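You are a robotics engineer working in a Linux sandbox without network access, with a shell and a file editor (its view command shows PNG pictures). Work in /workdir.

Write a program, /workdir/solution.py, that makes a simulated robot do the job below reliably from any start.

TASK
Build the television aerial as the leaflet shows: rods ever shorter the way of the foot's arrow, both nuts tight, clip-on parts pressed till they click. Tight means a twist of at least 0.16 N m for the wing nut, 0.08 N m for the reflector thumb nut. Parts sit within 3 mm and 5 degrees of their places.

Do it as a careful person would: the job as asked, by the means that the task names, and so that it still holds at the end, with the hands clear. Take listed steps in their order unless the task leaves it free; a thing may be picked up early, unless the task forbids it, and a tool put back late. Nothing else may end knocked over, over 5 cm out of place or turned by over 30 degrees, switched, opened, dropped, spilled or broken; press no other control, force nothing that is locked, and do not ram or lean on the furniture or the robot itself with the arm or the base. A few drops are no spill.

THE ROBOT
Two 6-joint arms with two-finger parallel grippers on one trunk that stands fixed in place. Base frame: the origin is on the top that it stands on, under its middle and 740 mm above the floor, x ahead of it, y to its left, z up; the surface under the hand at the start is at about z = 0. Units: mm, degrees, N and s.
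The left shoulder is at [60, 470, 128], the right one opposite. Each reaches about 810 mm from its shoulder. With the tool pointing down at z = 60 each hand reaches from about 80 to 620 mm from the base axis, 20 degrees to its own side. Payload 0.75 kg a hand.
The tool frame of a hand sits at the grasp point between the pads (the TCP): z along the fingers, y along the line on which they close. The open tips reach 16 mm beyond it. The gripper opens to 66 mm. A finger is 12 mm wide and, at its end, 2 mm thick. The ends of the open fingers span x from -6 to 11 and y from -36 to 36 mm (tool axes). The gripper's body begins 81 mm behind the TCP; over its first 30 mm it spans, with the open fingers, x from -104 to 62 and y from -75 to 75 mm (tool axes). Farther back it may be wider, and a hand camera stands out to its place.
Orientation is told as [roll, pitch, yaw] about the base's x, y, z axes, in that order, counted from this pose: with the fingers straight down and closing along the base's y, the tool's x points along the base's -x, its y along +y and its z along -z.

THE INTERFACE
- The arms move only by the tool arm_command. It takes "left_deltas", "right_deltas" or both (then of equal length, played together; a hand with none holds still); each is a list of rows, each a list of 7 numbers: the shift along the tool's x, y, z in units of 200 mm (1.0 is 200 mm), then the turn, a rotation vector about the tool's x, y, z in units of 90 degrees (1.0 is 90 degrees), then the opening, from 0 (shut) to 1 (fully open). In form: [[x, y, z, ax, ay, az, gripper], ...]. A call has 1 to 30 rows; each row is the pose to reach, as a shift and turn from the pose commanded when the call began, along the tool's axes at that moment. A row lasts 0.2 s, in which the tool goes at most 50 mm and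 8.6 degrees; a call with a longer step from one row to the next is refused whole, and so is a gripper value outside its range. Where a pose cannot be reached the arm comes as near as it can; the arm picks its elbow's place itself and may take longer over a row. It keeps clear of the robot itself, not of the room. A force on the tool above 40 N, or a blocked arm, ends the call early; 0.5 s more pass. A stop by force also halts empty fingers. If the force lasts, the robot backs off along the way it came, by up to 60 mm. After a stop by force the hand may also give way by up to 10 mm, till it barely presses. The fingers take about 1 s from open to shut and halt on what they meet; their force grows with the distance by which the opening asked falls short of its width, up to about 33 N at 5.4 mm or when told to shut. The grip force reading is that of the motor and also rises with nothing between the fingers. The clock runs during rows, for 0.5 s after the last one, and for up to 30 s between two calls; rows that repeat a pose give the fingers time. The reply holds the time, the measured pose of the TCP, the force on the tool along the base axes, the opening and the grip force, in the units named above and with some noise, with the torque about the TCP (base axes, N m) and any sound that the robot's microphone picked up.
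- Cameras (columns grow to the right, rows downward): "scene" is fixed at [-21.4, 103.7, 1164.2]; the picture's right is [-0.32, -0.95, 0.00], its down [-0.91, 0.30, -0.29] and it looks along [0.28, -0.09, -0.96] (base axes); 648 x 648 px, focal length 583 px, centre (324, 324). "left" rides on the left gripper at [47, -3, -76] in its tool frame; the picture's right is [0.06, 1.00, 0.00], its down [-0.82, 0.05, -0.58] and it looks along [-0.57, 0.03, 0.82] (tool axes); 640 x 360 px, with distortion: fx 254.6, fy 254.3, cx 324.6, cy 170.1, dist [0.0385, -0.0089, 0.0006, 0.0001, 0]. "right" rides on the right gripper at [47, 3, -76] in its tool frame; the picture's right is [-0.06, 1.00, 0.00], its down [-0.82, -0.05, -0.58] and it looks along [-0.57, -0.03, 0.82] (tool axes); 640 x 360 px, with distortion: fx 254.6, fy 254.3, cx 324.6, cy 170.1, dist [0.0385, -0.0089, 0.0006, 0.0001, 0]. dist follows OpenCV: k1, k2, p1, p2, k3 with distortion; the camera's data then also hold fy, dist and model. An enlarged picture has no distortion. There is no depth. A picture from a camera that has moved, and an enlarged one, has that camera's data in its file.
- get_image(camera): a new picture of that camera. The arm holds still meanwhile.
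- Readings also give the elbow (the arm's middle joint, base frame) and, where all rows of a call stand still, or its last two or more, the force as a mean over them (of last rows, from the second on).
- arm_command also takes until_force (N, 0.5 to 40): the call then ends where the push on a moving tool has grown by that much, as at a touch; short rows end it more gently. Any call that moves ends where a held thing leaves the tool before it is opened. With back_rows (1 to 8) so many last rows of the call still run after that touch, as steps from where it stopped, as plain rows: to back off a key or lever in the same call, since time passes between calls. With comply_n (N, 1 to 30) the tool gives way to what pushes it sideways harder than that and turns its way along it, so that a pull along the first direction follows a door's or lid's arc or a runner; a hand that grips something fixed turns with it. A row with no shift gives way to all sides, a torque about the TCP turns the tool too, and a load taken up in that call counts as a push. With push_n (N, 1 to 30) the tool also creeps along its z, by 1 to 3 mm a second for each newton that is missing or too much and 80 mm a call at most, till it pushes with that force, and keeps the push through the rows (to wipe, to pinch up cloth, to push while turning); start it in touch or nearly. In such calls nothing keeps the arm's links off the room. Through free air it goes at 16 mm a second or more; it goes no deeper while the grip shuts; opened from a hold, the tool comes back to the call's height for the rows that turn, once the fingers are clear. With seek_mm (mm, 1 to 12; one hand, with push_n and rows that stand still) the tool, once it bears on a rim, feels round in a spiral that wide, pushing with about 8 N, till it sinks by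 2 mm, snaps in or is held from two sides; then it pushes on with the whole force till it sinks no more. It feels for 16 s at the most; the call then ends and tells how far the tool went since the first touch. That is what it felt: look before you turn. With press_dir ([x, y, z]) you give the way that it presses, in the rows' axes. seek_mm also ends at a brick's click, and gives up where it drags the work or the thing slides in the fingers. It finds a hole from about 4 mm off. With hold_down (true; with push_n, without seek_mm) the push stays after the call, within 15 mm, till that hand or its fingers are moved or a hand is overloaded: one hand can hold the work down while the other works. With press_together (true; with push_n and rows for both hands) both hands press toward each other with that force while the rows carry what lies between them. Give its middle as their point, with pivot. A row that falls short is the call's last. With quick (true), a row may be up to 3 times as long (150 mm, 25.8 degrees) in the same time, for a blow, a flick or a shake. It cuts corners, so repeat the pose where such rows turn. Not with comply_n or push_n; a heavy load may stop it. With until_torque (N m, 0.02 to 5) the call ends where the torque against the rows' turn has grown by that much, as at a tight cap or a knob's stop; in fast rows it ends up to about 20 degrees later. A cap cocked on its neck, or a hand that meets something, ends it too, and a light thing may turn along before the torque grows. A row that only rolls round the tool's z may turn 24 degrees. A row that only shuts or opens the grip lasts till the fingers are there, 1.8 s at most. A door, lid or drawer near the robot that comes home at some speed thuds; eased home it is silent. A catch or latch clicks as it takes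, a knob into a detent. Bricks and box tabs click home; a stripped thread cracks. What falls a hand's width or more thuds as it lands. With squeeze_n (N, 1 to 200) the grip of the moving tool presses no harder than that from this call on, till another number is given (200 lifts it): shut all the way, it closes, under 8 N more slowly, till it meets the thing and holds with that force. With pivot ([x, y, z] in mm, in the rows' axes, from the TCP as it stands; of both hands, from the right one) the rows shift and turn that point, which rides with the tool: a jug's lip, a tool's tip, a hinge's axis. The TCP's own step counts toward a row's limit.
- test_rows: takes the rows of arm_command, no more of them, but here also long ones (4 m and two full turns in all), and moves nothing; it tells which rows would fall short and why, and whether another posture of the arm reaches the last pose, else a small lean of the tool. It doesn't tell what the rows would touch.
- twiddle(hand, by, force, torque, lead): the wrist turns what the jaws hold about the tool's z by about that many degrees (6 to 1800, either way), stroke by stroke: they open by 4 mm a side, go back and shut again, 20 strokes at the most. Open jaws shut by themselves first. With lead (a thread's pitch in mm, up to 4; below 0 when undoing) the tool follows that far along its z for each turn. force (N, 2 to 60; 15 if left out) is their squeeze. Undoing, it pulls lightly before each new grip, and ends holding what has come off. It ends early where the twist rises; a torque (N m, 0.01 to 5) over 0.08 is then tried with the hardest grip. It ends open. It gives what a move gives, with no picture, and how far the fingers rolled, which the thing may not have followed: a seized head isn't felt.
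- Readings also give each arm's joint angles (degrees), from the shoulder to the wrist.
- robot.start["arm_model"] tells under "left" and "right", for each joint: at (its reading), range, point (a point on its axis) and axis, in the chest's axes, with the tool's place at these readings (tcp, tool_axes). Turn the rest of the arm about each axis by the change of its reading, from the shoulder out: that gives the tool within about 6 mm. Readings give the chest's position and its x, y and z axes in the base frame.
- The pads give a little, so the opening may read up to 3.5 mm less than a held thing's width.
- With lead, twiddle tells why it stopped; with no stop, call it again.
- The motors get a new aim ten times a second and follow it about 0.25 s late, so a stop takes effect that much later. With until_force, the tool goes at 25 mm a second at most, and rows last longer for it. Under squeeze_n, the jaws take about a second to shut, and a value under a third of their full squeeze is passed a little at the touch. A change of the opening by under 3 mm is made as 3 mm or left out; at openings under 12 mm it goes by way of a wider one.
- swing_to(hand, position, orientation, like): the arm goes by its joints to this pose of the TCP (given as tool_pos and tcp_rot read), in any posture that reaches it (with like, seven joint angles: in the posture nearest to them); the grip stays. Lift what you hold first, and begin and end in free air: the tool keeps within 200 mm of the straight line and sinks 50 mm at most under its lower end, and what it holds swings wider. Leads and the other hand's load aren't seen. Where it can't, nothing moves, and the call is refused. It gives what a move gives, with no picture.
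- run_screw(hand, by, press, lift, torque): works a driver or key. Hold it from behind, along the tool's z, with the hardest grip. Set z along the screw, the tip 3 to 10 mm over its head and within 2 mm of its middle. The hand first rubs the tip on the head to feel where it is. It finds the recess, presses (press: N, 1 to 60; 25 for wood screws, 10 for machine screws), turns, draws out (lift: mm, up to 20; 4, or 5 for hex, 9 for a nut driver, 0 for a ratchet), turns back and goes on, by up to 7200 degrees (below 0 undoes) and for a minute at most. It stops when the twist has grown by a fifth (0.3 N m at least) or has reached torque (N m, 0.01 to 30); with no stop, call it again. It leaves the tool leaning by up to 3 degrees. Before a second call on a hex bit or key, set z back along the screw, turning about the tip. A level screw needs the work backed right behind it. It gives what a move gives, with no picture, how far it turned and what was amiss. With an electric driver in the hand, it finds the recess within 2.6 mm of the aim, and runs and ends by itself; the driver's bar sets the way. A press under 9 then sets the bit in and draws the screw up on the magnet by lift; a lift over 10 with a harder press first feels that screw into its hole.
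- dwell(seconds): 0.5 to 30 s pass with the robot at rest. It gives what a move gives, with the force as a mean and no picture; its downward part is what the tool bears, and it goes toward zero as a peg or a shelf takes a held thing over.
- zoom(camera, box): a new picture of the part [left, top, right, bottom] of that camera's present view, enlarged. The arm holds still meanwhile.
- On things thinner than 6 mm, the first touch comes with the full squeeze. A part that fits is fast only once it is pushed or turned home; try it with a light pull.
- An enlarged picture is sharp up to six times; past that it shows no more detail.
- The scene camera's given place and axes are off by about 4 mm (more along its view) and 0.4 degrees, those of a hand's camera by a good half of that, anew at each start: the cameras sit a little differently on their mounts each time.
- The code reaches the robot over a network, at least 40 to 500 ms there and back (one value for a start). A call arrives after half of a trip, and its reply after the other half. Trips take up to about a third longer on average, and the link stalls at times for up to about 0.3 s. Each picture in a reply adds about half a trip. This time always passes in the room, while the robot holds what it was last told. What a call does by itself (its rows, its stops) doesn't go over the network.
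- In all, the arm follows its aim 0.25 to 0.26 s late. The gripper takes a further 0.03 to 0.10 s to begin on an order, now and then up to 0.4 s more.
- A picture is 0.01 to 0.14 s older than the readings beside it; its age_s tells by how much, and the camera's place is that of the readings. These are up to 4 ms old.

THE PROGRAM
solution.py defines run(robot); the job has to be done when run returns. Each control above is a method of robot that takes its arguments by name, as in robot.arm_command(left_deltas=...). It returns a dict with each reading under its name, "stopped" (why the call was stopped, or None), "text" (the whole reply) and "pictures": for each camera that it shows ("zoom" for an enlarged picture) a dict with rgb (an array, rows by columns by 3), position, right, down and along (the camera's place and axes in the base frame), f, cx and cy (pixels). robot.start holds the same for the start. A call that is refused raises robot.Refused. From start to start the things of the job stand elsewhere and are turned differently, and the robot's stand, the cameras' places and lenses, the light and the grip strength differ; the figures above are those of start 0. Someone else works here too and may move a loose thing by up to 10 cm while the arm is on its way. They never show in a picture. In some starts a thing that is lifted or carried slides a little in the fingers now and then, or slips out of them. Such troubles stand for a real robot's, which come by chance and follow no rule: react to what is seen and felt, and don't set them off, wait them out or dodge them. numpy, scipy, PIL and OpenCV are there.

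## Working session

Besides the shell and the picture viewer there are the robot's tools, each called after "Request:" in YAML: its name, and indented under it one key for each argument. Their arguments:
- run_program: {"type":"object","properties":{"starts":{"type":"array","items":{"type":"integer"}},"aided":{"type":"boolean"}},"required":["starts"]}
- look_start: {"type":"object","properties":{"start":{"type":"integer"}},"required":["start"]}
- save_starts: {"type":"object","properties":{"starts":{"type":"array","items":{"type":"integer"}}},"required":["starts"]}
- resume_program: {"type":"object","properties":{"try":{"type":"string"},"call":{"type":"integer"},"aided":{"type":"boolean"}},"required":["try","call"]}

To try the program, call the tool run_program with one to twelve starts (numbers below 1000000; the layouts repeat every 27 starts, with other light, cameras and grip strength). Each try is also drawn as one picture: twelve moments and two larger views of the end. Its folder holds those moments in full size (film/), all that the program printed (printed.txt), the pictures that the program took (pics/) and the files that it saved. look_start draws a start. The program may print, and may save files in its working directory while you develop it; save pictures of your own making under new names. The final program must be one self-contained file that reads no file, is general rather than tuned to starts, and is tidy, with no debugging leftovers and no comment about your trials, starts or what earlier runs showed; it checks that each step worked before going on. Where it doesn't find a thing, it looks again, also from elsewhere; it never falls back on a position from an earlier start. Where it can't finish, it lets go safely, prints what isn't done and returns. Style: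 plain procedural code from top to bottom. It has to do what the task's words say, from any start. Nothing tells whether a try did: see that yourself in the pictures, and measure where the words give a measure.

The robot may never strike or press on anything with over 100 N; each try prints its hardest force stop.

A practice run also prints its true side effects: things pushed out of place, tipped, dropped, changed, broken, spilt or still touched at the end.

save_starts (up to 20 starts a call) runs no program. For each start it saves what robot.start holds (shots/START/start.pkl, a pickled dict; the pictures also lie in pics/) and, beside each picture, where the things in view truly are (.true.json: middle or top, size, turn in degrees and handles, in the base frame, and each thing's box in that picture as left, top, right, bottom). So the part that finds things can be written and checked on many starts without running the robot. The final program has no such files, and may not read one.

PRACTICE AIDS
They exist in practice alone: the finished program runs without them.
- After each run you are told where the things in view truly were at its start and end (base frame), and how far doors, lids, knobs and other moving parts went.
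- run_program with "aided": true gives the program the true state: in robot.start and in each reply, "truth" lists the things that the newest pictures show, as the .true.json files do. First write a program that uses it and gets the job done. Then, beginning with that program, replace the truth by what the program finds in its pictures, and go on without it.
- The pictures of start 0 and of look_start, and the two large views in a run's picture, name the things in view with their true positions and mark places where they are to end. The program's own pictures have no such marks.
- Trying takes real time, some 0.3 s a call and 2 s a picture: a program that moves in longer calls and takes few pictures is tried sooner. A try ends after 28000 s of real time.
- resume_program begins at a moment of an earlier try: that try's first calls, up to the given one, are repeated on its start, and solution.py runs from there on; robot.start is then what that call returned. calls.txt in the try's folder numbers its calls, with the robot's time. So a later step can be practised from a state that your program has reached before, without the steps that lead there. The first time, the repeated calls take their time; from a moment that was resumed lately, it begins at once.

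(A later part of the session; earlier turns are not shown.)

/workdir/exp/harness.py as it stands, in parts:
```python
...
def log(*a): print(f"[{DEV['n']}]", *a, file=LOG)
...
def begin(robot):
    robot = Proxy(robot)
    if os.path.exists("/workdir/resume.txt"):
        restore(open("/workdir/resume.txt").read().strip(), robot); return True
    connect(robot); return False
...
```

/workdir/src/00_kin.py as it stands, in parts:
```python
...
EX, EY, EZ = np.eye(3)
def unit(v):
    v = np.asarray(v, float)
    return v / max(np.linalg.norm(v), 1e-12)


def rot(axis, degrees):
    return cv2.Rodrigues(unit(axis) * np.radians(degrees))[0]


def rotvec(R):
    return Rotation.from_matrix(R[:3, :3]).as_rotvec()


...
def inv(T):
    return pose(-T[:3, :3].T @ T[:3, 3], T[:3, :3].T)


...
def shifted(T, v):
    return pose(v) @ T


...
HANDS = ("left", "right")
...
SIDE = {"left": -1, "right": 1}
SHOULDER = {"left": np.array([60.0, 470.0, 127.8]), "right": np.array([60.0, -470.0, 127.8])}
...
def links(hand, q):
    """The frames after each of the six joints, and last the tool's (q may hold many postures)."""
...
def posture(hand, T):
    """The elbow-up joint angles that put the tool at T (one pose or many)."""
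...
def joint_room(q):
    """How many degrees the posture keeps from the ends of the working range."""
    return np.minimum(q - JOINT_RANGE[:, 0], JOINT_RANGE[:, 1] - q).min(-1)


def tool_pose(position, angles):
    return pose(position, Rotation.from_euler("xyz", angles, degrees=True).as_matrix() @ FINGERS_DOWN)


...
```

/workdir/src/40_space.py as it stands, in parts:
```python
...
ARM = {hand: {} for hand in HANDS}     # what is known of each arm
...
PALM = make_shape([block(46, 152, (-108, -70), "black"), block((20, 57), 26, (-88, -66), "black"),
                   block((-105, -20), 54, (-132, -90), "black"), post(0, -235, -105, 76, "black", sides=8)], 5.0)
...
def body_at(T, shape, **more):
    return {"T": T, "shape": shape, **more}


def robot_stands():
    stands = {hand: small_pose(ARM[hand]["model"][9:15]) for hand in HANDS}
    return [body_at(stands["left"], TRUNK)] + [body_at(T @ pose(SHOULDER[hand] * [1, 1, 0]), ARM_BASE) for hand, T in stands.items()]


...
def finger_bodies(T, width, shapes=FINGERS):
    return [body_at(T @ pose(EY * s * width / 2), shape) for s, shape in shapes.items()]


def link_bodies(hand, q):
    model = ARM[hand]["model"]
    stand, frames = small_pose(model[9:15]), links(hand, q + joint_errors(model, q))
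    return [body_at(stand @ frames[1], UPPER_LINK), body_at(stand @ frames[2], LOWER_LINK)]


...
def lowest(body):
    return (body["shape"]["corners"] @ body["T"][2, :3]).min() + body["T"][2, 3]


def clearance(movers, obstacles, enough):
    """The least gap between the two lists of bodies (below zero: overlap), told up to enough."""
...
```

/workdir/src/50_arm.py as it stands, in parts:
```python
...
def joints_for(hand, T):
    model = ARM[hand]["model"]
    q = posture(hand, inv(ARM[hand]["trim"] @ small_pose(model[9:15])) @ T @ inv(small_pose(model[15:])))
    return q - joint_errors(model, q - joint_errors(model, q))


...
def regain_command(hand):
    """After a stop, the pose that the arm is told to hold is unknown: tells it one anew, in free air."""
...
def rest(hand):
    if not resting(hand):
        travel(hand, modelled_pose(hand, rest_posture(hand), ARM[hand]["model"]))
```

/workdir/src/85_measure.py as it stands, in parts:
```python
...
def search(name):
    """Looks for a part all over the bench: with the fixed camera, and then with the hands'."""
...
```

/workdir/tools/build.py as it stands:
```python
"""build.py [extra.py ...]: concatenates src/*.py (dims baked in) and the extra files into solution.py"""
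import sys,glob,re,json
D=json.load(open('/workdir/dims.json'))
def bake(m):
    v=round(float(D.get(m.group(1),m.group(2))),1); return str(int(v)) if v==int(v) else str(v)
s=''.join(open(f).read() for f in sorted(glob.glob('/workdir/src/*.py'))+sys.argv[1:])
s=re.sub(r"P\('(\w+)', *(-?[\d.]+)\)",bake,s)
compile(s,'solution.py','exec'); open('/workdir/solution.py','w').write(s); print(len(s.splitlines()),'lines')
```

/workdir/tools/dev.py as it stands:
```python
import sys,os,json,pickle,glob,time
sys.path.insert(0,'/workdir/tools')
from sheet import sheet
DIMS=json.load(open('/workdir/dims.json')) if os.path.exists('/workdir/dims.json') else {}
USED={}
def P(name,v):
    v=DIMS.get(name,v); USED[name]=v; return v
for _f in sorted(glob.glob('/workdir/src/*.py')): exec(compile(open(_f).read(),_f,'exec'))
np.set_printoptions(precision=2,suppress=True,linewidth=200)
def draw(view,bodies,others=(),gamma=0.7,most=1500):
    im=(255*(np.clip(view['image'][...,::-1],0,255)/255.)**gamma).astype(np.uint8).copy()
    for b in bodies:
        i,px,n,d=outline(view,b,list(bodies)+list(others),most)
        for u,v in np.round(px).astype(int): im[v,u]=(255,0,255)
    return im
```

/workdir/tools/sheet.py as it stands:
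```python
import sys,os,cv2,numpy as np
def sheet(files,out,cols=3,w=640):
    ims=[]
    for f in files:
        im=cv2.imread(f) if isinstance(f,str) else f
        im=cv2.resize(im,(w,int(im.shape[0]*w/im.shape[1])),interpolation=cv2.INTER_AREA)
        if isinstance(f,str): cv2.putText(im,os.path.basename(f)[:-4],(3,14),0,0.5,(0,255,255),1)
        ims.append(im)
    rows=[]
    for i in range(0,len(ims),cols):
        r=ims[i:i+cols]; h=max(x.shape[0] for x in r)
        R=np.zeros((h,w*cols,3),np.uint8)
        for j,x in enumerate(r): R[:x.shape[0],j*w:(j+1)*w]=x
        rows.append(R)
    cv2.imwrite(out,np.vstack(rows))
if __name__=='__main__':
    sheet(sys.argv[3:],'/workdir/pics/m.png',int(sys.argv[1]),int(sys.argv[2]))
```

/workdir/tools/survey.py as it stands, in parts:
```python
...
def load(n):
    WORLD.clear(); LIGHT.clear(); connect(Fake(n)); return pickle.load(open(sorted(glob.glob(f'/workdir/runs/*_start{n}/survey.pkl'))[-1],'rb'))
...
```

Request:
run_program:
  starts: [0,1,2]

```text
start 0: the program ran to its end; ended at 713 s after 332 calls; force stops 0; side effects: none; picture: runs/017_start0/film.png
truly, at the start (base frame, mm): aerial boom middle [103.0, -77.0, 12.0], turned -95.0 degrees; boom clamp middle [158.0, -344.0, 10.0], turned 174.0 degrees; reflector grid middle [411.0, 456.0, 58.0], turned 97.0 degrees; balun board middle [400.0, 285.0, 24.0], turned -90.0 degrees; aerial mast middle [151.0, 312.0, 15.0], turned 7.0 degrees; wing nut middle [229.0, -373.0, 15.0], turned 19.0 degrees; red aerial rod middle [385.0, -330.0, 21.0], turned -90.0 degrees; orange aerial rod middle [385.0, -225.0, 21.0], turned -90.0 degrees; yellow aerial rod middle [385.0, -400.0, 21.0], turned -90.0 degrees; green aerial rod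 middle [385.0, -295.0, 21.0], turned -90.0 degrees; blue aerial rod middle [385.0, -365.0, 21.0], turned -90.0 degrees; white aerial rod middle [385.0, -260.0, 21.0], turned -90.0 degrees; reflector thumb nut middle [177.0, -306.0, 15.0], turned -132.0 degrees; dipole loop middle [360.0, 350.0, 26.0], turned -90.0 degrees; grey dipole lid middle [298.0, 257.0, 13.0], turned -127.0 degrees; red dust cap middle [469.0, 307.0, 17.0], turned 77.0 degrees
truly, at the end (base frame, mm): aerial boom middle [103.0, -77.0, 12.0], turned -95.0 degrees; boom clamp middle [158.0, -344.0, 10.0], turned 174.0 degrees; reflector grid middle [411.0, 456.0, 58.0], turned 97.0 degrees; balun board middle [400.0, 285.0, 24.0], turned -90.0 degrees; aerial mast middle [151.0, 312.0, 15.0], turned 7.0 degrees; wing nut middle [229.0, -373.0, 15.0], turned 19.0 degrees; red aerial rod middle [385.0, -330.0, 21.0], turned -90.0 degrees; orange aerial rod middle [385.0, -225.0, 21.0], turned -90.0 degrees; yellow aerial rod middle [385.0, -400.0, 21.0], turned -90.0 degrees; green aerial rod middle [385.0, -295.0, 21.0], turned -90.0 degrees; blue aerial rod middle [385.0, -365.0, 21.0], turned -90.0 degrees; white aerial rod middle [385.0, -260.0, 21.0], turned -90.0 degrees; reflector thumb nut middle [177.0, -306.0, 15.0], turned -132.0 degrees; dipole loop middle [360.0, 350.0, 26.0], turned -90.0 degrees; grey dipole lid middle [298.0, 257.0, 13.0], turned -127.0 degrees; red dust cap middle [469.0, 307.0, 17.0], turned 77.0 degrees

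start 1: the program ran to its end; ended at 731 s after 327 calls; force stops 0; side effects: none; picture: runs/017_start1/film.png
truly, at the start (base frame, mm): aerial boom middle [205.0, 20.0, 20.0], turned -90.0 degrees; boom clamp middle [113.0, -293.0, 6.0], turned -138.0 degrees; reflector grid middle [388.0, 418.0, 58.0], turned -86.0 degrees; balun board middle [400.0, 285.0, 24.0], turned -90.0 degrees; aerial mast middle [168.0, 307.0, 18.0], turned 142.0 degrees; wing nut middle [213.0, -397.0, 15.0], turned 169.0 degrees; red aerial rod middle [385.0, -330.0, 21.0], turned -90.0 degrees; orange aerial rod middle [385.0, -225.0, 21.0], turned -90.0 degrees; yellow aerial rod middle [385.0, -400.0, 21.0], turned -90.0 degrees; green aerial rod middle [385.0, -295.0, 21.0], turned -90.0 degrees; blue aerial rod middle [385.0, -365.0, 21.0], turned -90.0 degrees; white aerial rod middle [385.0, -260.0, 21.0], turned -90.0 degrees; reflector thumb nut middle [273.0, -269.0, 15.0], turned 37.0 degrees; dipole loop middle [360.0, 350.0, 26.0], turned -90.0 degrees; grey dipole lid middle [315.0, 285.0, 13.0], turned -90.0 degrees; aerial foot middle [365.0, 30.0, 28.0], turned -90.0 degrees
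truly, at the end (base frame, mm): aerial boom middle [205.0, 20.0, 20.0], turned -90.0 degrees; boom clamp middle [113.0, -293.0, 6.0], turned -138.0 degrees; reflector grid middle [388.0, 418.0, 58.0], turned -86.0 degrees; balun board middle [400.0, 285.0, 24.0], turned -90.0 degrees; aerial mast middle [168.0, 307.0, 18.0], turned 142.0 degrees; wing nut middle [213.0, -397.0, 15.0], turned 169.0 degrees; red aerial rod middle [385.0, -330.0, 21.0], turned -90.0 degrees; orange aerial rod middle [385.0, -225.0, 21.0], turned -90.0 degrees; yellow aerial rod middle [385.0, -400.0, 21.0], turned -90.0 degrees; green aerial rod middle [385.0, -295.0, 21.0], turned -90.0 degrees; blue aerial rod middle [385.0, -365.0, 21.0], turned -90.0 degrees; white aerial rod middle [385.0, -260.0, 21.0], turned -90.0 degrees; reflector thumb nut middle [273.0, -269.0, 15.0], turned 37.0 degrees; dipole loop middle [360.0, 350.0, 26.0], turned -90.0 degrees; grey dipole lid middle [315.0, 285.0, 13.0], turned -90.0 degrees; red dust cap middle [508.0, 296.0, 17.0], turned -93.0 degrees

start 2: the program ran to its end; ended at 738 s after 330 calls; force stops 0; side effects: none; picture: runs/017_start2/film.png
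truly, at the start (base frame, mm): aerial boom middle [151.0, -44.0, 8.0], turned 91.0 degrees; boom clamp middle [94.0, -282.0, 6.0], turned -83.0 degrees; reflector grid middle [360.0, 425.0, 58.0], turned -90.0 degrees; balun board middle [448.0, 264.0, 24.0], turned -107.0 degrees; aerial mast middle [146.0, 306.0, 16.0], turned -72.0 degrees; wing nut middle [261.0, -278.0, 15.0], turned 120.0 degrees; red aerial rod middle [224.0, -334.0, 15.0], turned -5.0 degrees; orange aerial rod middle [385.0, -225.0, 21.0], turned -90.0 degrees; yellow aerial rod middle [385.0, -400.0, 21.0], turned -90.0 degrees; green aerial rod middle [385.0, -295.0, 21.0], turned -90.0 degrees; blue aerial rod middle [385.0, -365.0, 21.0], turned -90.0 degrees; white aerial rod middle [385.0, -260.0, 21.0], turned -90.0 degrees; reflector thumb nut middle [157.0, -326.0, 7.0], turned -94.0 degrees; dipole loop middle [360.0, 350.0, 26.0], turned -90.0 degrees; grey dipole lid middle [315.0, 285.0, 13.0], turned -90.0 degrees; red dust cap middle [265.0, 255.0, 17.0], turned -2.0 degrees
truly, at the end (base frame, mm): aerial boom middle [151.0, -44.0, 8.0], turned 91.0 degrees; boom clamp middle [94.0, -282.0, 6.0], turned -83.0 degrees; reflector grid middle [360.0, 425.0, 58.0], turned -90.0 degrees; balun board middle [448.0, 264.0, 24.0], turned -107.0 degrees; aerial mast middle [146.0, 306.0, 16.0], turned -72.0 degrees; wing nut middle [261.0, -278.0, 15.0], turned 120.0 degrees; red aerial rod middle [224.0, -334.0, 15.0], turned -5.0 degrees; orange aerial rod middle [385.0, -225.0, 21.0], turned -90.0 degrees; yellow aerial rod middle [385.0, -400.0, 21.0], turned -90.0 degrees; green aerial rod middle [385.0, -295.0, 21.0], turned -90.0 degrees; blue aerial rod middle [385.0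, -365.0, 21.0], turned -90.0 degrees; white aerial rod middle [385.0, -260.0, 21.0], turned -90.0 degrees; reflector thumb nut middle [157.0, -326.0, 7.0], turned -94.0 degrees; dipole loop middle [360.0, 350.0, 26.0], turned -90.0 degrees; grey dipole lid middle [315.0, 285.0, 13.0], turned -90.0 degrees; red dust cap middle [265.0, 255.0, 17.0], turned -2.0 degrees
```

```bash
cd /workdir; cat > /tmp/e.py <<'E'
import sys; sys.path.insert(0,'/workdir/tools')
from dev import *
import pickle
np.set_printoptions(precision=2,suppress=True,linewidth=200)
def tq(q):
    s=lambda a: np.sin(np.radians(a))
    up,fo,to=s(q[:,1]+11),s(q[:,1]+q[:,2]),s(q[:,1]+q[:,2]+q[:,4])
    return up,fo,to
for s in (0,1,2):
  DD=pickle.load(open(f'/workdir/runs/017_start{s}/d.pkl','rb'))
  for hand in HANDS:
    D=[d for d in DD if d[0]==hand]
    s0,q0,c,q=(np.array([d[k] for d in D]) for k in (2,3,4,5)); e=q-c; up,fo,to=tq(q)
    far=np.array([d[1]=='far' for d in D])
    out=''
    for j in range(6):
        mv=q[:,j]-q0[:,j]; m=np.abs(mv)>0.35; w=np.sign(mv)
        F=[np.ones(len(q)),-w]
        if j==1: F+=[up,fo,-w*up]
        if j==2: F+=[fo]
        F=np.array(F).T
        co=np.linalg.lstsq(F[m],e[m,j],rcond=None)[0]; r=e[m,j]-F[m]@co
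        out+=f' q{j+1}{co} s{r.std():.2f} n{m.sum()}'
    print(s,hand,out)
E
python /tmp/e.py
```

```text
0 left  q1[0.05 0.17] s0.12 n94 q2[ 1.66  0.48  0.94 -1.07  0.5 ] s0.17 n100 q3[ 2.52  0.36 -2.18] s0.30 n122 q4[-0.04  0.15] s0.16 n37 q5[0.04 0.16] s0.19 n128 q6[0.06 0.18] s0.15 n105
0 right  q1[-0.08  0.13] s0.11 n84 q2[-4.65  0.42  0.67  5.28  0.74] s0.25 n83 q3[ 7.51  0.47 -7.01] s0.42 n124 q4[0.07 0.19] s0.16 n30 q5[-0.07  0.16] s0.26 n133 q6[-0.05  0.17] s0.21 n109
1 left  q1[-0.06  0.18] s0.13 n86 q2[-0.27  0.43  0.87  0.89  0.6 ] s0.23 n90 q3[0.13 0.34 0.33] s0.35 n122 q4[0.02 0.1 ] s0.17 n39 q5[-0.04  0.14] s0.21 n131 q6[-0.07  0.19] s0.19 n98
1 right  q1[0.   0.19] s0.13 n100 q2[0.29 0.46 0.82 0.29 0.67] s0.14 n81 q3[-2.14  0.42  2.71] s0.24 n121 q4[0.04 0.17] s0.12 n32 q5[-0.04  0.16] s0.21 n138 q6[0.04 0.17] s0.18 n106
2 left  q1[0.07 0.17] s0.11 n100 q2[ 6.59  0.45  0.98 -6.05  0.47] s0.19 n90 q3[-14.9    0.29  15.46] s0.33 n129 q4[0.01 0.2 ] s0.14 n38 q5[-0.    0.14] s0.25 n133 q6[0.04 0.2 ] s0.15 n103
2 right  q1[0.05 0.16] s0.14 n94 q2[ 9.76  0.5   1.08 -9.24  0.52] s0.18 n75 q3[-10.91   0.33  11.39] s0.32 n120 q4[-0.02  0.15] s0.16 n29 q5[-0.03  0.18] s0.24 n130 q6[0.03 0.14] s0.21 n101
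```

```bash
cd /workdir; cat > /tmp/e.py <<'E'
import sys; sys.path.insert(0,'/workdir/tools')
from dev import *
import pickle
np.set_printoptions(precision=2,suppress=True,linewidth=200)
R=[];
for s in (0,1,2):
  DD=pickle.load(open(f'/workdir/runs/017_start{s}/d.pkl','rb'))
  for hand in HANDS:
    D=[d for d in DD if d[0]==hand]
    s0,q0,c,q=(np.array([d[k] for d in D]) for k in (2,3,4,5)); e=q-c; up=np.sin(np.radians(q[:,1]+11))
    mv=q-q0; m=np.abs(mv)>0.35; w=np.sign(mv); one=np.ones(len(q))
    pred=np.column_stack([-0.17*w[:,0],0.58+0.9*up-w[:,1]*(0.46+0.58*up),0.45-0.37*w[:,2],-0.16*w[:,3],-0.16*w[:,4],-0.17*w[:,5]])
    r=e-pred; r-=np.array([r[m[:,j],j].mean() for j in range(6)])
    R.append((hand,c,q,r,m,mv,np.array([d[1]=='far' for d in D])))
    # periodograms
    best=[]
    for j in range(6):
        g=np.exp(np.linspace(np.log(0.2),np.log(3),6000)); x=c[m[:,j],j]; y=r[m[:,j],j]
        p=np.abs(np.exp(2j*np.pi*x[None]/g[:,None])@y)**2/len(y)/y.var(); best.append(f'q{j+1}:{g[p.argmax()]:.3f}/{p.max():.0f}')
    ok=m[:,2]&m[:,4]
    dp=links(hand,c+r*m)[-1][:,:3,3]-links(hand,c)[-1][:,:3,3]; C=links(hand,c)[-1][:,:3,3]
    for j in range(3):
        g=np.exp(np.linspace(np.log(0.8),np.log(10),20000)); x=C[ok,j]; y=dp[ok,j]
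        p=np.abs(np.exp(2j*np.pi*x[None]/g[:,None])@y)**2/len(y)/y.var(); best.append(f'{"xyz"[j]}:{g[p.argmax()]:.3f}/{p.max():.0f}')
    print(s,hand,*best,'tip sd',dp[ok].std(0))
r=np.vstack([x[3] for x in R]); m=np.vstack([x[4] for x in R]); mv=np.vstack([x[5] for x in R]); far=np.concatenate([x[6] for x in R])
ok=m[:,1]&m[:,2]&m[:,4]&m[:,0]&m[:,5]; print(ok.sum()); print(np.corrcoef(r[ok].T))
for j in range(6): print(j,'far',r[m[:,j]&far,j].std().round(2),'near',r[m[:,j]&~far,j].std().round(2),np.percentile(r[m[:,j],j],[1,5,16,50,84,95,99]), 'w-resid far/near',(r*np.sign(mv))[m[:,j]&far,j].mean().round(2),(r*np.sign(mv))[m[:,j]&~far,j].mean().round(2))
E
python /tmp/e.py
```

```text
0 left q1:0.840/6 q2:0.325/8 q3:0.308/6 q4:0.207/6 q5:0.473/6 q6:0.289/11 x:2.910/6 y:1.391/8 z:1.838/6 tip sd [0.63 0.68 1.16]
0 right q1:0.355/6 q2:0.261/5 q3:0.300/7 q4:0.395/5 q5:0.261/7 q6:1.512/7 x:1.651/7 y:1.070/6 z:0.895/7 tip sd [0.74 0.69 1.14]
1 left q1:0.223/6 q2:1.249/7 q3:0.203/7 q4:0.329/6 q5:0.401/7 q6:0.448/7 x:0.965/7 y:1.136/7 z:1.390/5 tip sd [0.78 0.69 1.13]
1 right q1:0.328/7 q2:0.540/9 q3:0.547/5 q4:0.618/5 q5:0.645/5 q6:0.211/10 x:1.030/7 y:1.140/7 z:2.074/6 tip sd [0.6  0.59 1.03]
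2 left q1:0.422/7 q2:0.228/6 q3:1.587/7 q4:0.201/5 q5:0.247/5 q6:0.438/10 x:0.800/8 y:0.924/6 z:1.718/6 tip sd [0.59 0.58 1.37]
2 right q1:0.275/7 q2:0.283/5 q3:0.951/6 q4:1.146/7 q5:0.216/5 q6:0.311/9 x:3.427/9 y:6.570/5 z:6.265/5 tip sd [0.71 0.61 0.96]
307
[[ 1.   -0.03  0.06 -0.29 -0.05  0.57]
 [-0.03  1.   -0.9  -0.03  0.72 -0.25]
 [ 0.06 -0.9   1.   -0.01 -0.85  0.26]
 [-0.29 -0.03 -0.01  1.    0.01 -0.21]
 [-0.05  0.72 -0.85  0.01  1.   -0.2 ]
 [ 0.57 -0.25  0.26 -0.21 -0.2   1.  ]]
0 far 0.15 near 0.11 [-0.27 -0.2  -0.11 -0.01  0.12  0.22  0.33] w-resid far/near 0.04 -0.01
1 far 0.22 near 0.22 [-0.53 -0.3  -0.16 -0.    0.16  0.3   0.51] w-resid far/near 0.04 -0.0
2 far 0.35 near 0.36 [-0.91 -0.43 -0.25  0.02  0.25  0.43  0.87] w-resid far/near 0.03 -0.01
3 far 0.16 near 0.16 [-0.32 -0.24 -0.17  0.    0.14  0.28  0.36] w-resid far/near -0.01 0.02
4 far 0.24 near 0.23 [-0.55 -0.34 -0.2  -0.01  0.19  0.35  0.56] w-resid far/near 0.04 -0.01
5 far 0.21 near 0.17 [-0.42 -0.28 -0.18  0.    0.16  0.29  0.51] w-resid far/near -0.05 0.01
```

```bash
cd /workdir; cat tools/mock.py; cat /tmp/a.py | head -30; ls runs/013_start0/pics | sed -n 1,200p | tr '\n' ' ' | cut -c1-1500; cat runs/013_start0/pics/12*json | head -c 600
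cat > exp/t5.py <<'E'
def run(robot):
    begin(robot); D=[]; rng=np.random.default_rng(1)
    for hand in HANDS: rest(hand)
    for hand in HANDS:
        arm=ARM[hand]; s=-SIDE[hand]; n=0; regain_command(hand)
        while n<260:
            if n<200:
                a=rng.uniform(-110,60)*s; r=rng.uniform(110,300)
                p=SHOULDER[hand]*[1,1,0]+r*rot(EZ,a)@EX+EZ*rng.uniform(20,160)
            else: p=np.array([rng.uniform(40,170),rng.uniform(-130,130),rng.uniform(20,160)])
            T=tool_pose(p,(0,0,rng.uniform(-180,180))); T[:3,:3]=rot(rot(EZ,rng.uniform(0,360))@EX,rng.uniform(0,60))@T[:3,:3]
            q=joints_for(hand,T)
            if joint_room(q)<0 or lowest(body_at(T,PALM))<5: continue
            n+=1; up=posture(hand,shifted(T,EZ*90+unit((p-SHOULDER[hand])*[1,1,0])*(60 if n<=200 else -60)))
            if joint_room(up)<0: n-=1; continue
            qs=np.vstack([np.linspace(arm['sent'],up,11)[1:],np.linspace(up,q,13)[1:]]); start=links(hand,arm['sent'])[-1]
            rows=[[*(S[:3,3]/200),*(rotvec(S)/(np.pi/2)),0.4] for S in inv(start)@links(hand,qs)[-1]]
            try: r=robot.test_rows(**{hand+'_deltas':rows})
            except robot.Refused as e: r={'refused':str(e)}
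            D.append((hand,qs,{k:v for k,v in r.items() if k!='pictures'}))
    pickle.dump(D,open('d.pkl','wb'))
E
python tools/build.py exp/harness.py exp/t5.py
```

```text
from dev import *
class Mock:
    """A robot that goes where it is told; pictures are blank."""
    class Refused(Exception): pass
    def __init__(s,n):
        s.start=pickle.load(open(f'/workdir/shots/{n}/start.pkl','rb')); s.n=0; s.rows=0
        s.T={h:tool_pose(s.start[h+'_tool_pos'],s.start[h+'_tcp_rot']) for h in HANDS}; s.w={h:66. for h in HANDS}
    def reply(s):
        r={'stopped':None,'text':'','pictures':{}}; s.n+=1
        for h in HANDS:
            T=links(h,posture(h,s.T[h])+[0,.55,.5,0,.1,0])[-1]
            r.update({h+'_tool_pos':T[:3,3],h+'_tcp_rot':tool_angles(T),h+'_grip_width':s.w[h],h+'_wrist_force':[0,0,0],h+'_ft_torque':[0,0,0]})
        return r
    def swing_to(s,hand,position,orientation,like): s.T[hand]=tool_pose(position,orientation); return s.reply()
    def arm_command(s,**k):
        for h in HANDS:
            T0=s.T[h]
            for r in k.get(h+'_deltas',[]):
                T=T0@pose(np.array(r[:3])*200,cv2.Rodrigues(np.array(r[3:6])*np.pi/2)[0]); g=gap(T,s.T[h]); s.rows+=1
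                assert g[0]<=50 and (g[1]<=8.6 or g[0]<.01 and g[1]<24),g
                s.T[h]=T; s.w[h]=66*r[6]
        return s.reply()
    def zoom(s,camera,box):
        p=dict(s.start['pictures'][camera]); H,W=p['rgb'].shape[:2]; k=W/(box[2]-box[0])
        p.update(rgb=cv2.warpAffine(p['rgb'],np.array([[k,0,(.5-box[0])*k-.5],[0,k,(.5-box[1])*k-.5]]),(W,H)),f=p['f']*k,cx=(p['cx']-box[0])*k,cy=(p['cy']-box[1])*k)
        return {'pictures':{'zoom':p}}
import sys; sys.path.insert(0,'/workdir/tools')
from survey import *
for n in map(int,sys.argv[1:]):
    D=load(n); v=dict(unslim(D['scene']),area=(BENCH.min(0),BENCH.max(0))); tr=truth(n); t0=time.time(); views=[v]
    find_fixtures(v); look_for(views,missing()); print('---',n,'missing',missing(),'wrong',[k for k,b in WORLD.items() if wrong(n,k,b,7)],round(time.time()-t0))
    for hand in HANDS:
        mounts=[]; V=[x for x in D['views'] if x[0]==hand]
        for (_,_,w),(_,aim,s) in zip(V[::2],V[1::2]):
            wide=unslim(w,hand); cam=wide['camera']; close=dict(unslim(s,hand),camera=cam,area=(aim-230,aim+230)); mounts.append(mount_from(close)); T0=cam['T']
            ARM[hand]["mount"] = mounts[np.argmin([sum(gap(a, b)[0] for b in mounts) for a in mounts])]
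            wide['blind']=close['blind']=blind_spots(cam); ok=learn_from(wide)
            if ok: views+=[wide,close]
            print('%s %.0f/%.1f'%(ok,*gap(T0,cam['T'])),end=' ')
        print(round(time.time()-t0))
    complete(views)
    for h in HANDS:
        a=ARM[h]; E=[(modelled_pose(h,c['q'],a['model']),c['T']@inv(a['mount'])) for c in a['samples']]
        print(h,a['model'][:15].round(1),np.array([gap(*e) for e in E]).T.round(1).tolist())
    print('foot',(gauge(n)@WORLD['foot']['T'])[:3,3] if 'foot' in WORLD else None,'missing',missing(),round(time.time()-t0))
    for name,b in WORLD.items():
        if name in LOOKS and (wrong(n,name,b,2) or b['score']<1): print('  ',tell(n,name,b))
    pickle.dump(({k:b['T'] for k,b in WORLD.items()},{h:{k:ARM[h][k] for k in('model','mount')} for h in HANDS},SCENE['T'],[v['camera']['T'] for v in views]),open(f'/tmp/world{n}.pkl','wb'))
000_left.json 000_left.png 000_right.json 000_right.png 000_scene.json 000_scene.png 008_zoom.json 008_zoom.png 009_zoom.json 009_zoom.png 010_zoom.json 010_zoom.png 011_zoom.json 011_zoom.png 012_zoom.json 012_zoom.png 013_zoom.json 013_zoom.png 014_zoom.json 014_zoom.png 015_zoom.json 015_zoom.png 016_zoom.json 016_zoom.png 019_zoom.json 019_zoom.png 020_zoom.json 020_zoom.png 022_zoom.json 022_zoom.png 024_zoom.json 024_zoom.png 027_zoom.json 027_zoom.png 028_zoom.json 028_zoom.png 030_zoom.json 030_zoom.png 031_zoom.json 031_zoom.png 034_zoom.json 034_zoom.png 035_zoom.json 035_zoom.png 039_zoom.json 039_zoom.png 040_zoom.json 040_zoom.png 043_zoom.json 043_zoom.png 044_zoom.json 044_zoom.png 047_zoom.json 047_zoom.png 048_zoom.json 048_zoom.png 051_zoom.json 051_zoom.png 052_zoom.json 052_zoom.png 054_zoom.json 054_zoom.png 055_zoom.json 055_zoom.png 061_zoom.json 061_zoom.png 062_zoom.json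 062_zoom.png 063_zoom.json 063_zoom.png 067_zoom.json 067_zoom.png 068_zoom.json 068_zoom.png 069_zoom.json 069_zoom.png 081_zoom.json 081_zoom.png 082_zoom.json 082_zoom.png 090_zoom.json 090_zoom.png 091_zoom.json 091_zoom.png 092_zoom.json 092_zoom.png 093_zoom.json 093_zoom.png 106_zoom.json 106_zoom.png 107_zoom.json 107_zoom.png 108_zoom.json 108_zoom.png 109_zoom.json 109_zoom.png 122_zoom.json 122_zoom.png 123_zoom.json 123_zoom.png 124_zoom.json 124_zoom.png 125_zoom.json 125_zoom.png 130_zoom.json 130_zoom.png 131_zoom.json 131_zoom.png 132_zoom.json 132_zoom.png 133_zoom.js
{"position": [272.0, 31.5, 127.9], "right": [-0.0656, 0.9959, -0.0616], "down": [0.1217, 0.0692, 0.9902], "along": [0.9904, 0.0575, -0.1258], "f": 607.9, "cx": 298.1, "cy": 400.9, "age_s": 0.036}{"position": [272.0, 31.5, 127.9], "right": [-0.0656, 0.9959, -0.0616], "down": [0.1217, 0.0692, 0.9902], "along": [0.9904, 0.0575, -0.1258], "f": 257.4, "cx": 324.4, "cy": 169.7, "age_s": 0.019}{"position": [403.8, -135.5, 82.6], "right": [-0.9644, -0.2643, -0.0105], "down": [-0.0507, 0.1454, 0.988], "along": [-0.2596, 0.9535, -0.1537], "f": 1081.2, "cx": 309.3, "cy": 263.5, "age_s": 0.031}{"position"2035 lines
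```

Request:
run_program:
  starts: [0]

```text
start 0: the program ran to its end; ended at 60 s after 526 calls; force stops 0; side effects: none; picture: runs/018_start0/film.png
truly, at the start (base frame, mm): aerial boom middle [103.0, -77.0, 12.0], turned -95.0 degrees; boom clamp middle [158.0, -344.0, 10.0], turned 174.0 degrees; reflector grid middle [411.0, 456.0, 58.0], turned 97.0 degrees; balun board middle [400.0, 285.0, 24.0], turned -90.0 degrees; aerial mast middle [151.0, 312.0, 15.0], turned 7.0 degrees; wing nut middle [229.0, -373.0, 15.0], turned 19.0 degrees; red aerial rod middle [385.0, -330.0, 21.0], turned -90.0 degrees; orange aerial rod middle [385.0, -225.0, 21.0], turned -90.0 degrees; yellow aerial rod middle [385.0, -400.0, 21.0], turned -90.0 degrees; green aerial rod middle [385.0, -295.0, 21.0], turned -90.0 degrees; blue aerial rod middle [385.0, -365.0, 21.0], turned -90.0 degrees; white aerial rod middle [385.0, -260.0, 21.0], turned -90.0 degrees; reflector thumb nut middle [177.0, -306.0, 15.0], turned -132.0 degrees; dipole loop middle [360.0, 350.0, 26.0], turned -90.0 degrees; grey dipole lid middle [298.0, 257.0, 13.0], turned -127.0 degrees; red dust cap middle [469.0, 307.0, 17.0], turned 77.0 degrees
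truly, at the end (base frame, mm): aerial boom middle [103.0, -77.0, 12.0], turned -95.0 degrees; boom clamp middle [158.0, -344.0, 10.0], turned 174.0 degrees; reflector grid middle [411.0, 456.0, 58.0], turned 97.0 degrees; balun board middle [400.0, 285.0, 24.0], turned -90.0 degrees; aerial mast middle [151.0, 312.0, 15.0], turned 7.0 degrees; wing nut middle [229.0, -373.0, 15.0], turned 19.0 degrees; red aerial rod middle [385.0, -330.0, 21.0], turned -90.0 degrees; orange aerial rod middle [385.0, -225.0, 21.0], turned -90.0 degrees; yellow aerial rod middle [385.0, -400.0, 21.0], turned -90.0 degrees; green aerial rod middle [385.0, -295.0, 21.0], turned -90.0 degrees; blue aerial rod middle [385.0, -365.0, 21.0], turned -90.0 degrees; white aerial rod middle [385.0, -260.0, 21.0], turned -90.0 degrees; reflector thumb nut middle [177.0, -306.0, 15.0], turned -132.0 degrees; dipole loop middle [360.0, 350.0, 26.0], turned -90.0 degrees; grey dipole lid middle [298.0, 257.0, 13.0], turned -127.0 degrees; red dust cap middle [469.0, 307.0, 17.0], turned 77.0 degrees
```

```bash
cd /workdir; cat > /tmp/e.py <<'E'
import sys; sys.path.insert(0,'/workdir/tools')
from dev import *
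import pickle,collections,re
D=pickle.load(open(f'/workdir/runs/018_start0/d.pkl','rb'))
print(len(D)); c=collections.Counter()
for h,qs,r in D: c[tuple(k for k in r if not k.startswith(('left_','right_')))]+=1
print(c)
n=0
for h,qs,r in D:
    if r.get(h+' hand would fall short') and n<5: n+=1; print({k:v for k,v in r.items() if k!='text'})
print([r for h,qs,r in D][0])
E
python /tmp/e.py | cut -c1-900
```

```text
520
Counter({('stopped', 'text', 'every row is in reach'): 371, ('stopped', 'text', 'right hand would fall short'): 78, ('stopped', 'text', 'left hand would fall short'): 71})
{'stopped': None, 'left hand would fall short': 'row 10, 11, 12, 13, 14, 15, 16, 17, 18, 19, 20, 21, 22 (row 10: joint 6 at its end (1 is at the shoulder); short by 4.0 mm and 37.0 degrees; another posture of the arm reaches the last pose)'}
{'stopped': None, 'left hand would fall short': 'row 8, 9, 10, 11, 12, 13, 14, 15, 16, 17, 18, 19, 20, 21, 22 (row 8: joint 6 at its end (1 is at the shoulder); short by 8.0 mm and 77.0 degrees; another posture of the arm reaches the last pose)'}
{'stopped': None, 'left hand would fall short': 'row 9, 10, 11, 12, 13, 14, 15, 16, 17, 18, 19, 20, 21, 22 (row 9: joint 6 at its end (1 is at the shoulder); short by 10.0 mm and 75.0 degrees; another posture of the arm reaches the last pose)'}
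{'stopped': None, 'left hand would fall short': 'row 10, 11, 12, 13, 14, 15, 16, 17, 18, 19, 20, 21, 22 (row 10: joint 6 at its end (1 is at the shoulder); short by 7.0 mm and 76.0 degrees; another posture of the arm reaches the last pose)'}
{'stopped': None, 'left hand would fall short': 'row 7, 8, 9, 10, 11, 12, 13, 14, 15, 16, 17, 18, 19, 20, 21, 22 (row 7: joint 6 at its end (1 is at the shoulder); short by 10.0 mm and 62.0 degrees; another posture of the arm reaches the last pose)'}
{'stopped': None, 'text': 'left hand would fall short: row 10, 11, 12, 13, 14, 15, 16, 17, 18, 19, 20, 21, 22 (row 10: joint 6 at its end (1 is at the shoulder); short by 4.0 mm and 37.0 degrees; another posture of the arm reaches the last pose)', 'left hand would fall short': 'row 10, 11, 12, 13, 14, 15, 16, 17, 18, 19, 20, 21, 22 (row 10: joint 6 at its end (1 is at the shoulder); short by 4.0 mm and 37.0 degrees; another posture of the arm reaches the last pose)'}
```

```bash
cd /workdir; cat > /tmp/e.py <<'E'
import sys; sys.path.insert(0,'/workdir/tools')
from dev import *
import pickle,collections,re
D=pickle.load(open(f'/workdir/runs/018_start0/d.pkl','rb'))
c=collections.Counter(); n=0
for h in HANDS: ARM[h].update(model=np.zeros(21),trim=np.eye(4))
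rows=[]
for h,qs,r in D:
    t=r.get(h+' hand would fall short')
    if t:
        m=re.search(r'\(row (\d+): ([^;]*);',t); k=int(m[1])-1; c[h,m[2]]+=1
        if 'joint' in m[2] and n<6: n+=1; print(m[2],qs[max(k-1,0)],qs[k])
        if 'body' in m[2]: rows+=[(h,qs[k],1),(h,qs[k-1],0)]
    else: rows.append((h,qs[-1],0))
print(c)
pickle.dump(rows,open('/tmp/guard.pkl','wb'))
out=[]
for h,q,bad in rows:
    T=links(h,q)[-1]; f=finger_bodies(T,26); p=[body_at(T,PALM)]; up,lo=link_bodies(h,q); st=robot_stands(); base=[st[1] if h=='left' else st[2]]
    out.append((bad,clearance(f,base,99),clearance(p,base,99),clearance(f+p,[up],99),clearance(f,st[:1],99),clearance(p,st[:1],99),clearance([lo],st[:1],99),*q[1:5]))
out=np.array(out)
np.set_printoptions(precision=0)
print(out[out[:,0]==1][:45])
ok=out[out[:,0]==0]; print(np.percentile(ok[:,1:7],[0,2,10],axis=0))
E
python /tmp/e.py | cut -c1-900
```

```text
joint 6 at its end (1 is at the shoulder) [-45.3  -37.61 134.68  24.39  64.34 118.19] [-49.43 -37.03 136.15  27.09  60.93 131.34]
joint 6 at its end (1 is at the shoulder) [ 64.75 -27.22 117.01 -12.59 103.69 -95.25] [  75.17  -24.98  116.39  -14.39  104.93 -108.84]
joint 6 at its end (1 is at the shoulder) [  49.82   -6.43   98.28   11.4   107.11 -101.52] [  57.06   -1.87   95.39   12.82  108.63 -114.19]
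joint 6 at its end (1 is at the shoulder) [-73.35 -18.73 129.93  46.12  90.09  86.35] [-80.59 -16.05 130.88  51.24  89.54  95.96]
joint 6 at its end (1 is at the shoulder) [ 62.01 -27.57 123.34 -16.18  78.58 -96.55] [  73.71  -25.02  123.67  -18.88   75.84 -112.61]
joint 6 at its end (1 is at the shoulder) [ 60.26 -29.11 124.34 -13.91  63.38 -85.65] [ 71.66 -26.81 124.82 -16.24  58.12 -99.89]
Counter({('left', 'joint 6 at its end (1 is at the shoulder)'): 45, ('right', 'joint 6 at its end (1 is at the shoulder)'): 45, ('right', "the arm would meet the robot's body"): 32, ('left', "the arm would meet the robot's body"): 26, ('right', 'joint 5, 6 at its end (1 is at the shoulder)'): 1})
[[  1.   8. -12.  40.  99.  99.  99. -49. 161.  30.  66.]
 [  1.  27.  19.  66.  99.  99.  99. -26. 158.  35.  67.]
 [  1.  47.  -5.  46.  99.  99.  99. -10. 157.  59.  71.]
 [  1.  25. -28.  50.  99.  99.  99. -47. 161.  39.  62.]
 [  1.  34.  18.  60.  99.  99.  99. -36. 151.   0.  65.]
 [  1.  11. -23.  54.  99.  99.  99. -57. 163.  31.  58.]
 [  1.   5.  -6.  23.  99.  99.  99. -59. 155. -37.  96.]
 [  1.  53.  23.  70.  99.  99.  99. -14. 161. -66.  66.]
 [  1.  23.  51.  82.  99.  99.  99.   9. 135.   8.  86.]
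 [  1.  11.  12.  64.  99.  99.  99. -42. 152.  13.  70.]
 [  1.  35.  -6.  19.  99.  99.  99. -58. 157.  51.  79.]
 [  1.  31.   9.  51.  99.  99.  99. -33. 147.   7.  70.]
 [  1.  40.   5.  46.  99.  99.  99. -31. 151.  29.  74.]
 [  1.  39.  46.  80.  99.  99.  99.  -3. 136.   1.  81.]
 [  1.  23.  21.  25.  99.  99.  99. -36. 149.  -2.  75.]
 [  1.  28.  22.  49.  99.  99.  99. -15. 153.  28.  71.]
 [  1.  16.   2.  50.  99.  99.  99. -42. 153. -27.  79.]
 [  1.  16.   4.  60.  99.  99.  99. -51. 158.   4.  55.]
 [  1.  32.  42.  71.  99.  99.  99.  -1. 137.   6.  88.]
 [  1.  23.  12.  58.  99.  99.  99. -11. 152.  31.  80.]
 [  1.  11.  32.  66.  99.  99.  99.  -4. 144.   8.  76.]
 [  1.  99.  99.  99.  20. -11.  85.  20.  99.  36.  15.]
 [  1.  99.  99.  99.  -3.  53.  99.  45.  69.  52.  96.]
 [  1.  99.  99.  99.  16. -30.   9.  36.  46. -40. 101.]
 [  1.  99.  99.  99.  20. -26.  99.   3. 102. -37.  78.]
 [  1.  99.  99.  99.  27. -22.  10.  37.  69. -44.  86.]
 [  1.  29.  32.  75.  99.  99.  99. -23. 147. -15.  69.]
 [  1.  36.  18.  59.  99.  99.  99. -30. 149.  -6.  64.]
 [  1.  21.  -7.  48.  99.  99.  99.  -0. 152.  35.  72.]
 [  1.  40.  25.  91.  99.  99.  99. -22. 156.   5.  34.]
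 [  1.  25.  10.  58.  99.  99.  99. -32. 153.  -9.  57.]
 [  1.  31.  16.  48.  99.  99.  99. -12. 149.  36.  85.]
 [  1.  43.  46.  85.  99.  99.  99.  -0. 138. -22.  92.]
 [  1.  24.  18.  59.  99.  99.  99. -22. 143. -13.  82.]
 [  1.  40.  17.  65.  99.  99.  99. -30. 150.  11.  62.]
 [  1.  38. -16.  24.  99.  99.  99. -50. 156.  50.  74.]
 [  1.  36.  30.  75.  99.  99.  99. -16. 140.  14.  86.]
 [  1.  27.  11.  58.  99.  99.  99. -31. 157. -20.  53.]
 [  1.  22.  25.  54.  99.  99.  99. -17. 142.   8.  85.]
 [  1.  21. -12.  41.  99.  99.  99. -26. 159.   1.  48.]
 [  1.  24.   8.  49.  99.  99.  99. -20. 156. -39.  67.]
 [  1.  39.  15.  51.  99.  99.  99. -22. 149.  22.  70.]
 [  1.  19. -14.  16.  99.  99.  99. -49. 157.  -7.  64.]
 [  1.  99.  99.  99.  16. -22.  56.  27.  85.  23. 112.]
 [  1.  29.  -1.  41.  99.  99.  99. -39. 153.  -2.  61.]]
[[ -4. -26.  19.  -4. -30.  11.]
 [ 14.  -3.  34.  17. -11.  57.]
 [ 29.  18.  53.  49.  38.  99.]]
```

```bash
cd /workdir; cat > /tmp/e.py <<'E'
import sys; sys.path.insert(0,'/workdir/tools')
from dev import *
import pickle
from scipy.optimize import differential_evolution as de
rows=pickle.load(open('/tmp/guard.pkl','rb'))
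T=np.array([links(h,q)[-1] for h,q,b in rows]); bad=np.array([b for h,q,b in rows]); S=np.array([SHOULDER[h] for h,q,b in rows])
near=np.linalg.norm((T[:,:3,3]-S)[:,:2],axis=1)<330
def dist(p,T,base):
    s=np.linspace(p[0],p[1],25); P=T[:,None,:3,3]-s[None,:,None]*T[:,None,:3,2]-base[:,None]*[1,1,0]
    dz=np.maximum(P[...,2]-p[2],0)
    return (np.hypot(np.hypot(P[...,0],P[...,1]),dz)-p[4]*s).min(1)-p[3]
for name,m,base in (('base',near,S),('trunk',~near,S*0)):
    def loss(p):
        d=dist(p,T[m],base[m]); return np.sum(np.maximum(np.where(bad[m]==1,d,-d)+0.3,0))
    r=de(loss,[(-30,80),(40,220),(0,600),(40,220),(-.1,.5)],seed=1,tol=1e-4,maxiter=120); d=dist(r.x,T[m],base[m])
    print(name,m.sum(),bad[m].sum(),r.x,r.fun,'bad top',np.sort(d[bad[m]==1])[-5:],'ok low',np.sort(d[bad[m]==0])[:8])
    if name=='base':
        P=T[m][:,:3,3]-base[m]*[1,1,0]; 
        for i in np.flatnonzero(bad[m]==1)[:20]: print(np.hypot(*P[i,:2]).round(),P[i,2].round(),np.degrees(np.arctan2(P[i,1],P[i,0])).round(),'axis radial/z',(T[m][i,:2,2]@unit(P[i,:2])).round(2),T[m][i,2,2].round(2),d[i].round(1))
E
python /tmp/e.py | cut -c1-900
```

```text
base 379 44 [ 27.59 124.97  40.46 146.13   0.4 ] 358.98303688912176 bad top [12.28 14.53 14.89 28.37 28.86] ok low [-18.14 -15.43 -15.11 -14.03 -13.62 -11.74 -11.43 -10.72]
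139.0 80.0 9.0 axis radial/z 0.35 -0.89 -19.5
149.0 60.0 -91.0 axis radial/z 0.23 -0.82 -17.1
206.0 76.0 -76.0 axis radial/z 0.5 -0.53 -0.3
167.0 90.0 -3.0 axis radial/z 0.48 -0.82 -6.1
142.0 79.0 -99.0 axis radial/z -0.0 -1.0 -0.3
156.0 89.0 -77.0 axis radial/z 0.5 -0.84 -14.7
125.0 148.0 29.0 axis radial/z 0.52 -0.78 12.3
214.0 75.0 27.0 axis radial/z 0.6 -0.54 -7.9
136.0 43.0 -80.0 axis radial/z -0.71 -0.64 -0.3
134.0 93.0 -22.0 axis radial/z 0.08 -0.98 -2.4
179.0 163.0 -107.0 axis radial/z 0.71 -0.64 28.9
147.0 91.0 -35.0 axis radial/z -0.06 -0.99 10.3
153.0 94.0 26.0 axis radial/z 0.14 -0.86 10.7
151.0 60.0 -22.0 axis radial/z -0.55 -0.83 14.5
122.0 91.0 3.0 axis radial/z -0.14 -0.99 -9.4
138.0 51.0 27.0 axis radial/z -0.0 -0.81 -16.1
132.0 105.0 -31.0 axis radial/z 0.21 -0.88 -2.4
152.0 85.0 -105.0 axis radial/z 0.3 -0.95 -2.7
129.0 70.0 -84.0 axis radial/z -0.66 -0.72 -1.3
130.0 67.0 23.0 axis radial/z 0.07 -0.66 -21.6
trunk 108 14 [ 11.79  52.13 225.88  64.42   0.49] 174.52876722375876 bad top [ 7.96  9.06 10.44 13.22 14.16] ok low [-38.82 -34.86 -12.78 -12.31  -4.9   -2.78  -0.84   0.25]
```

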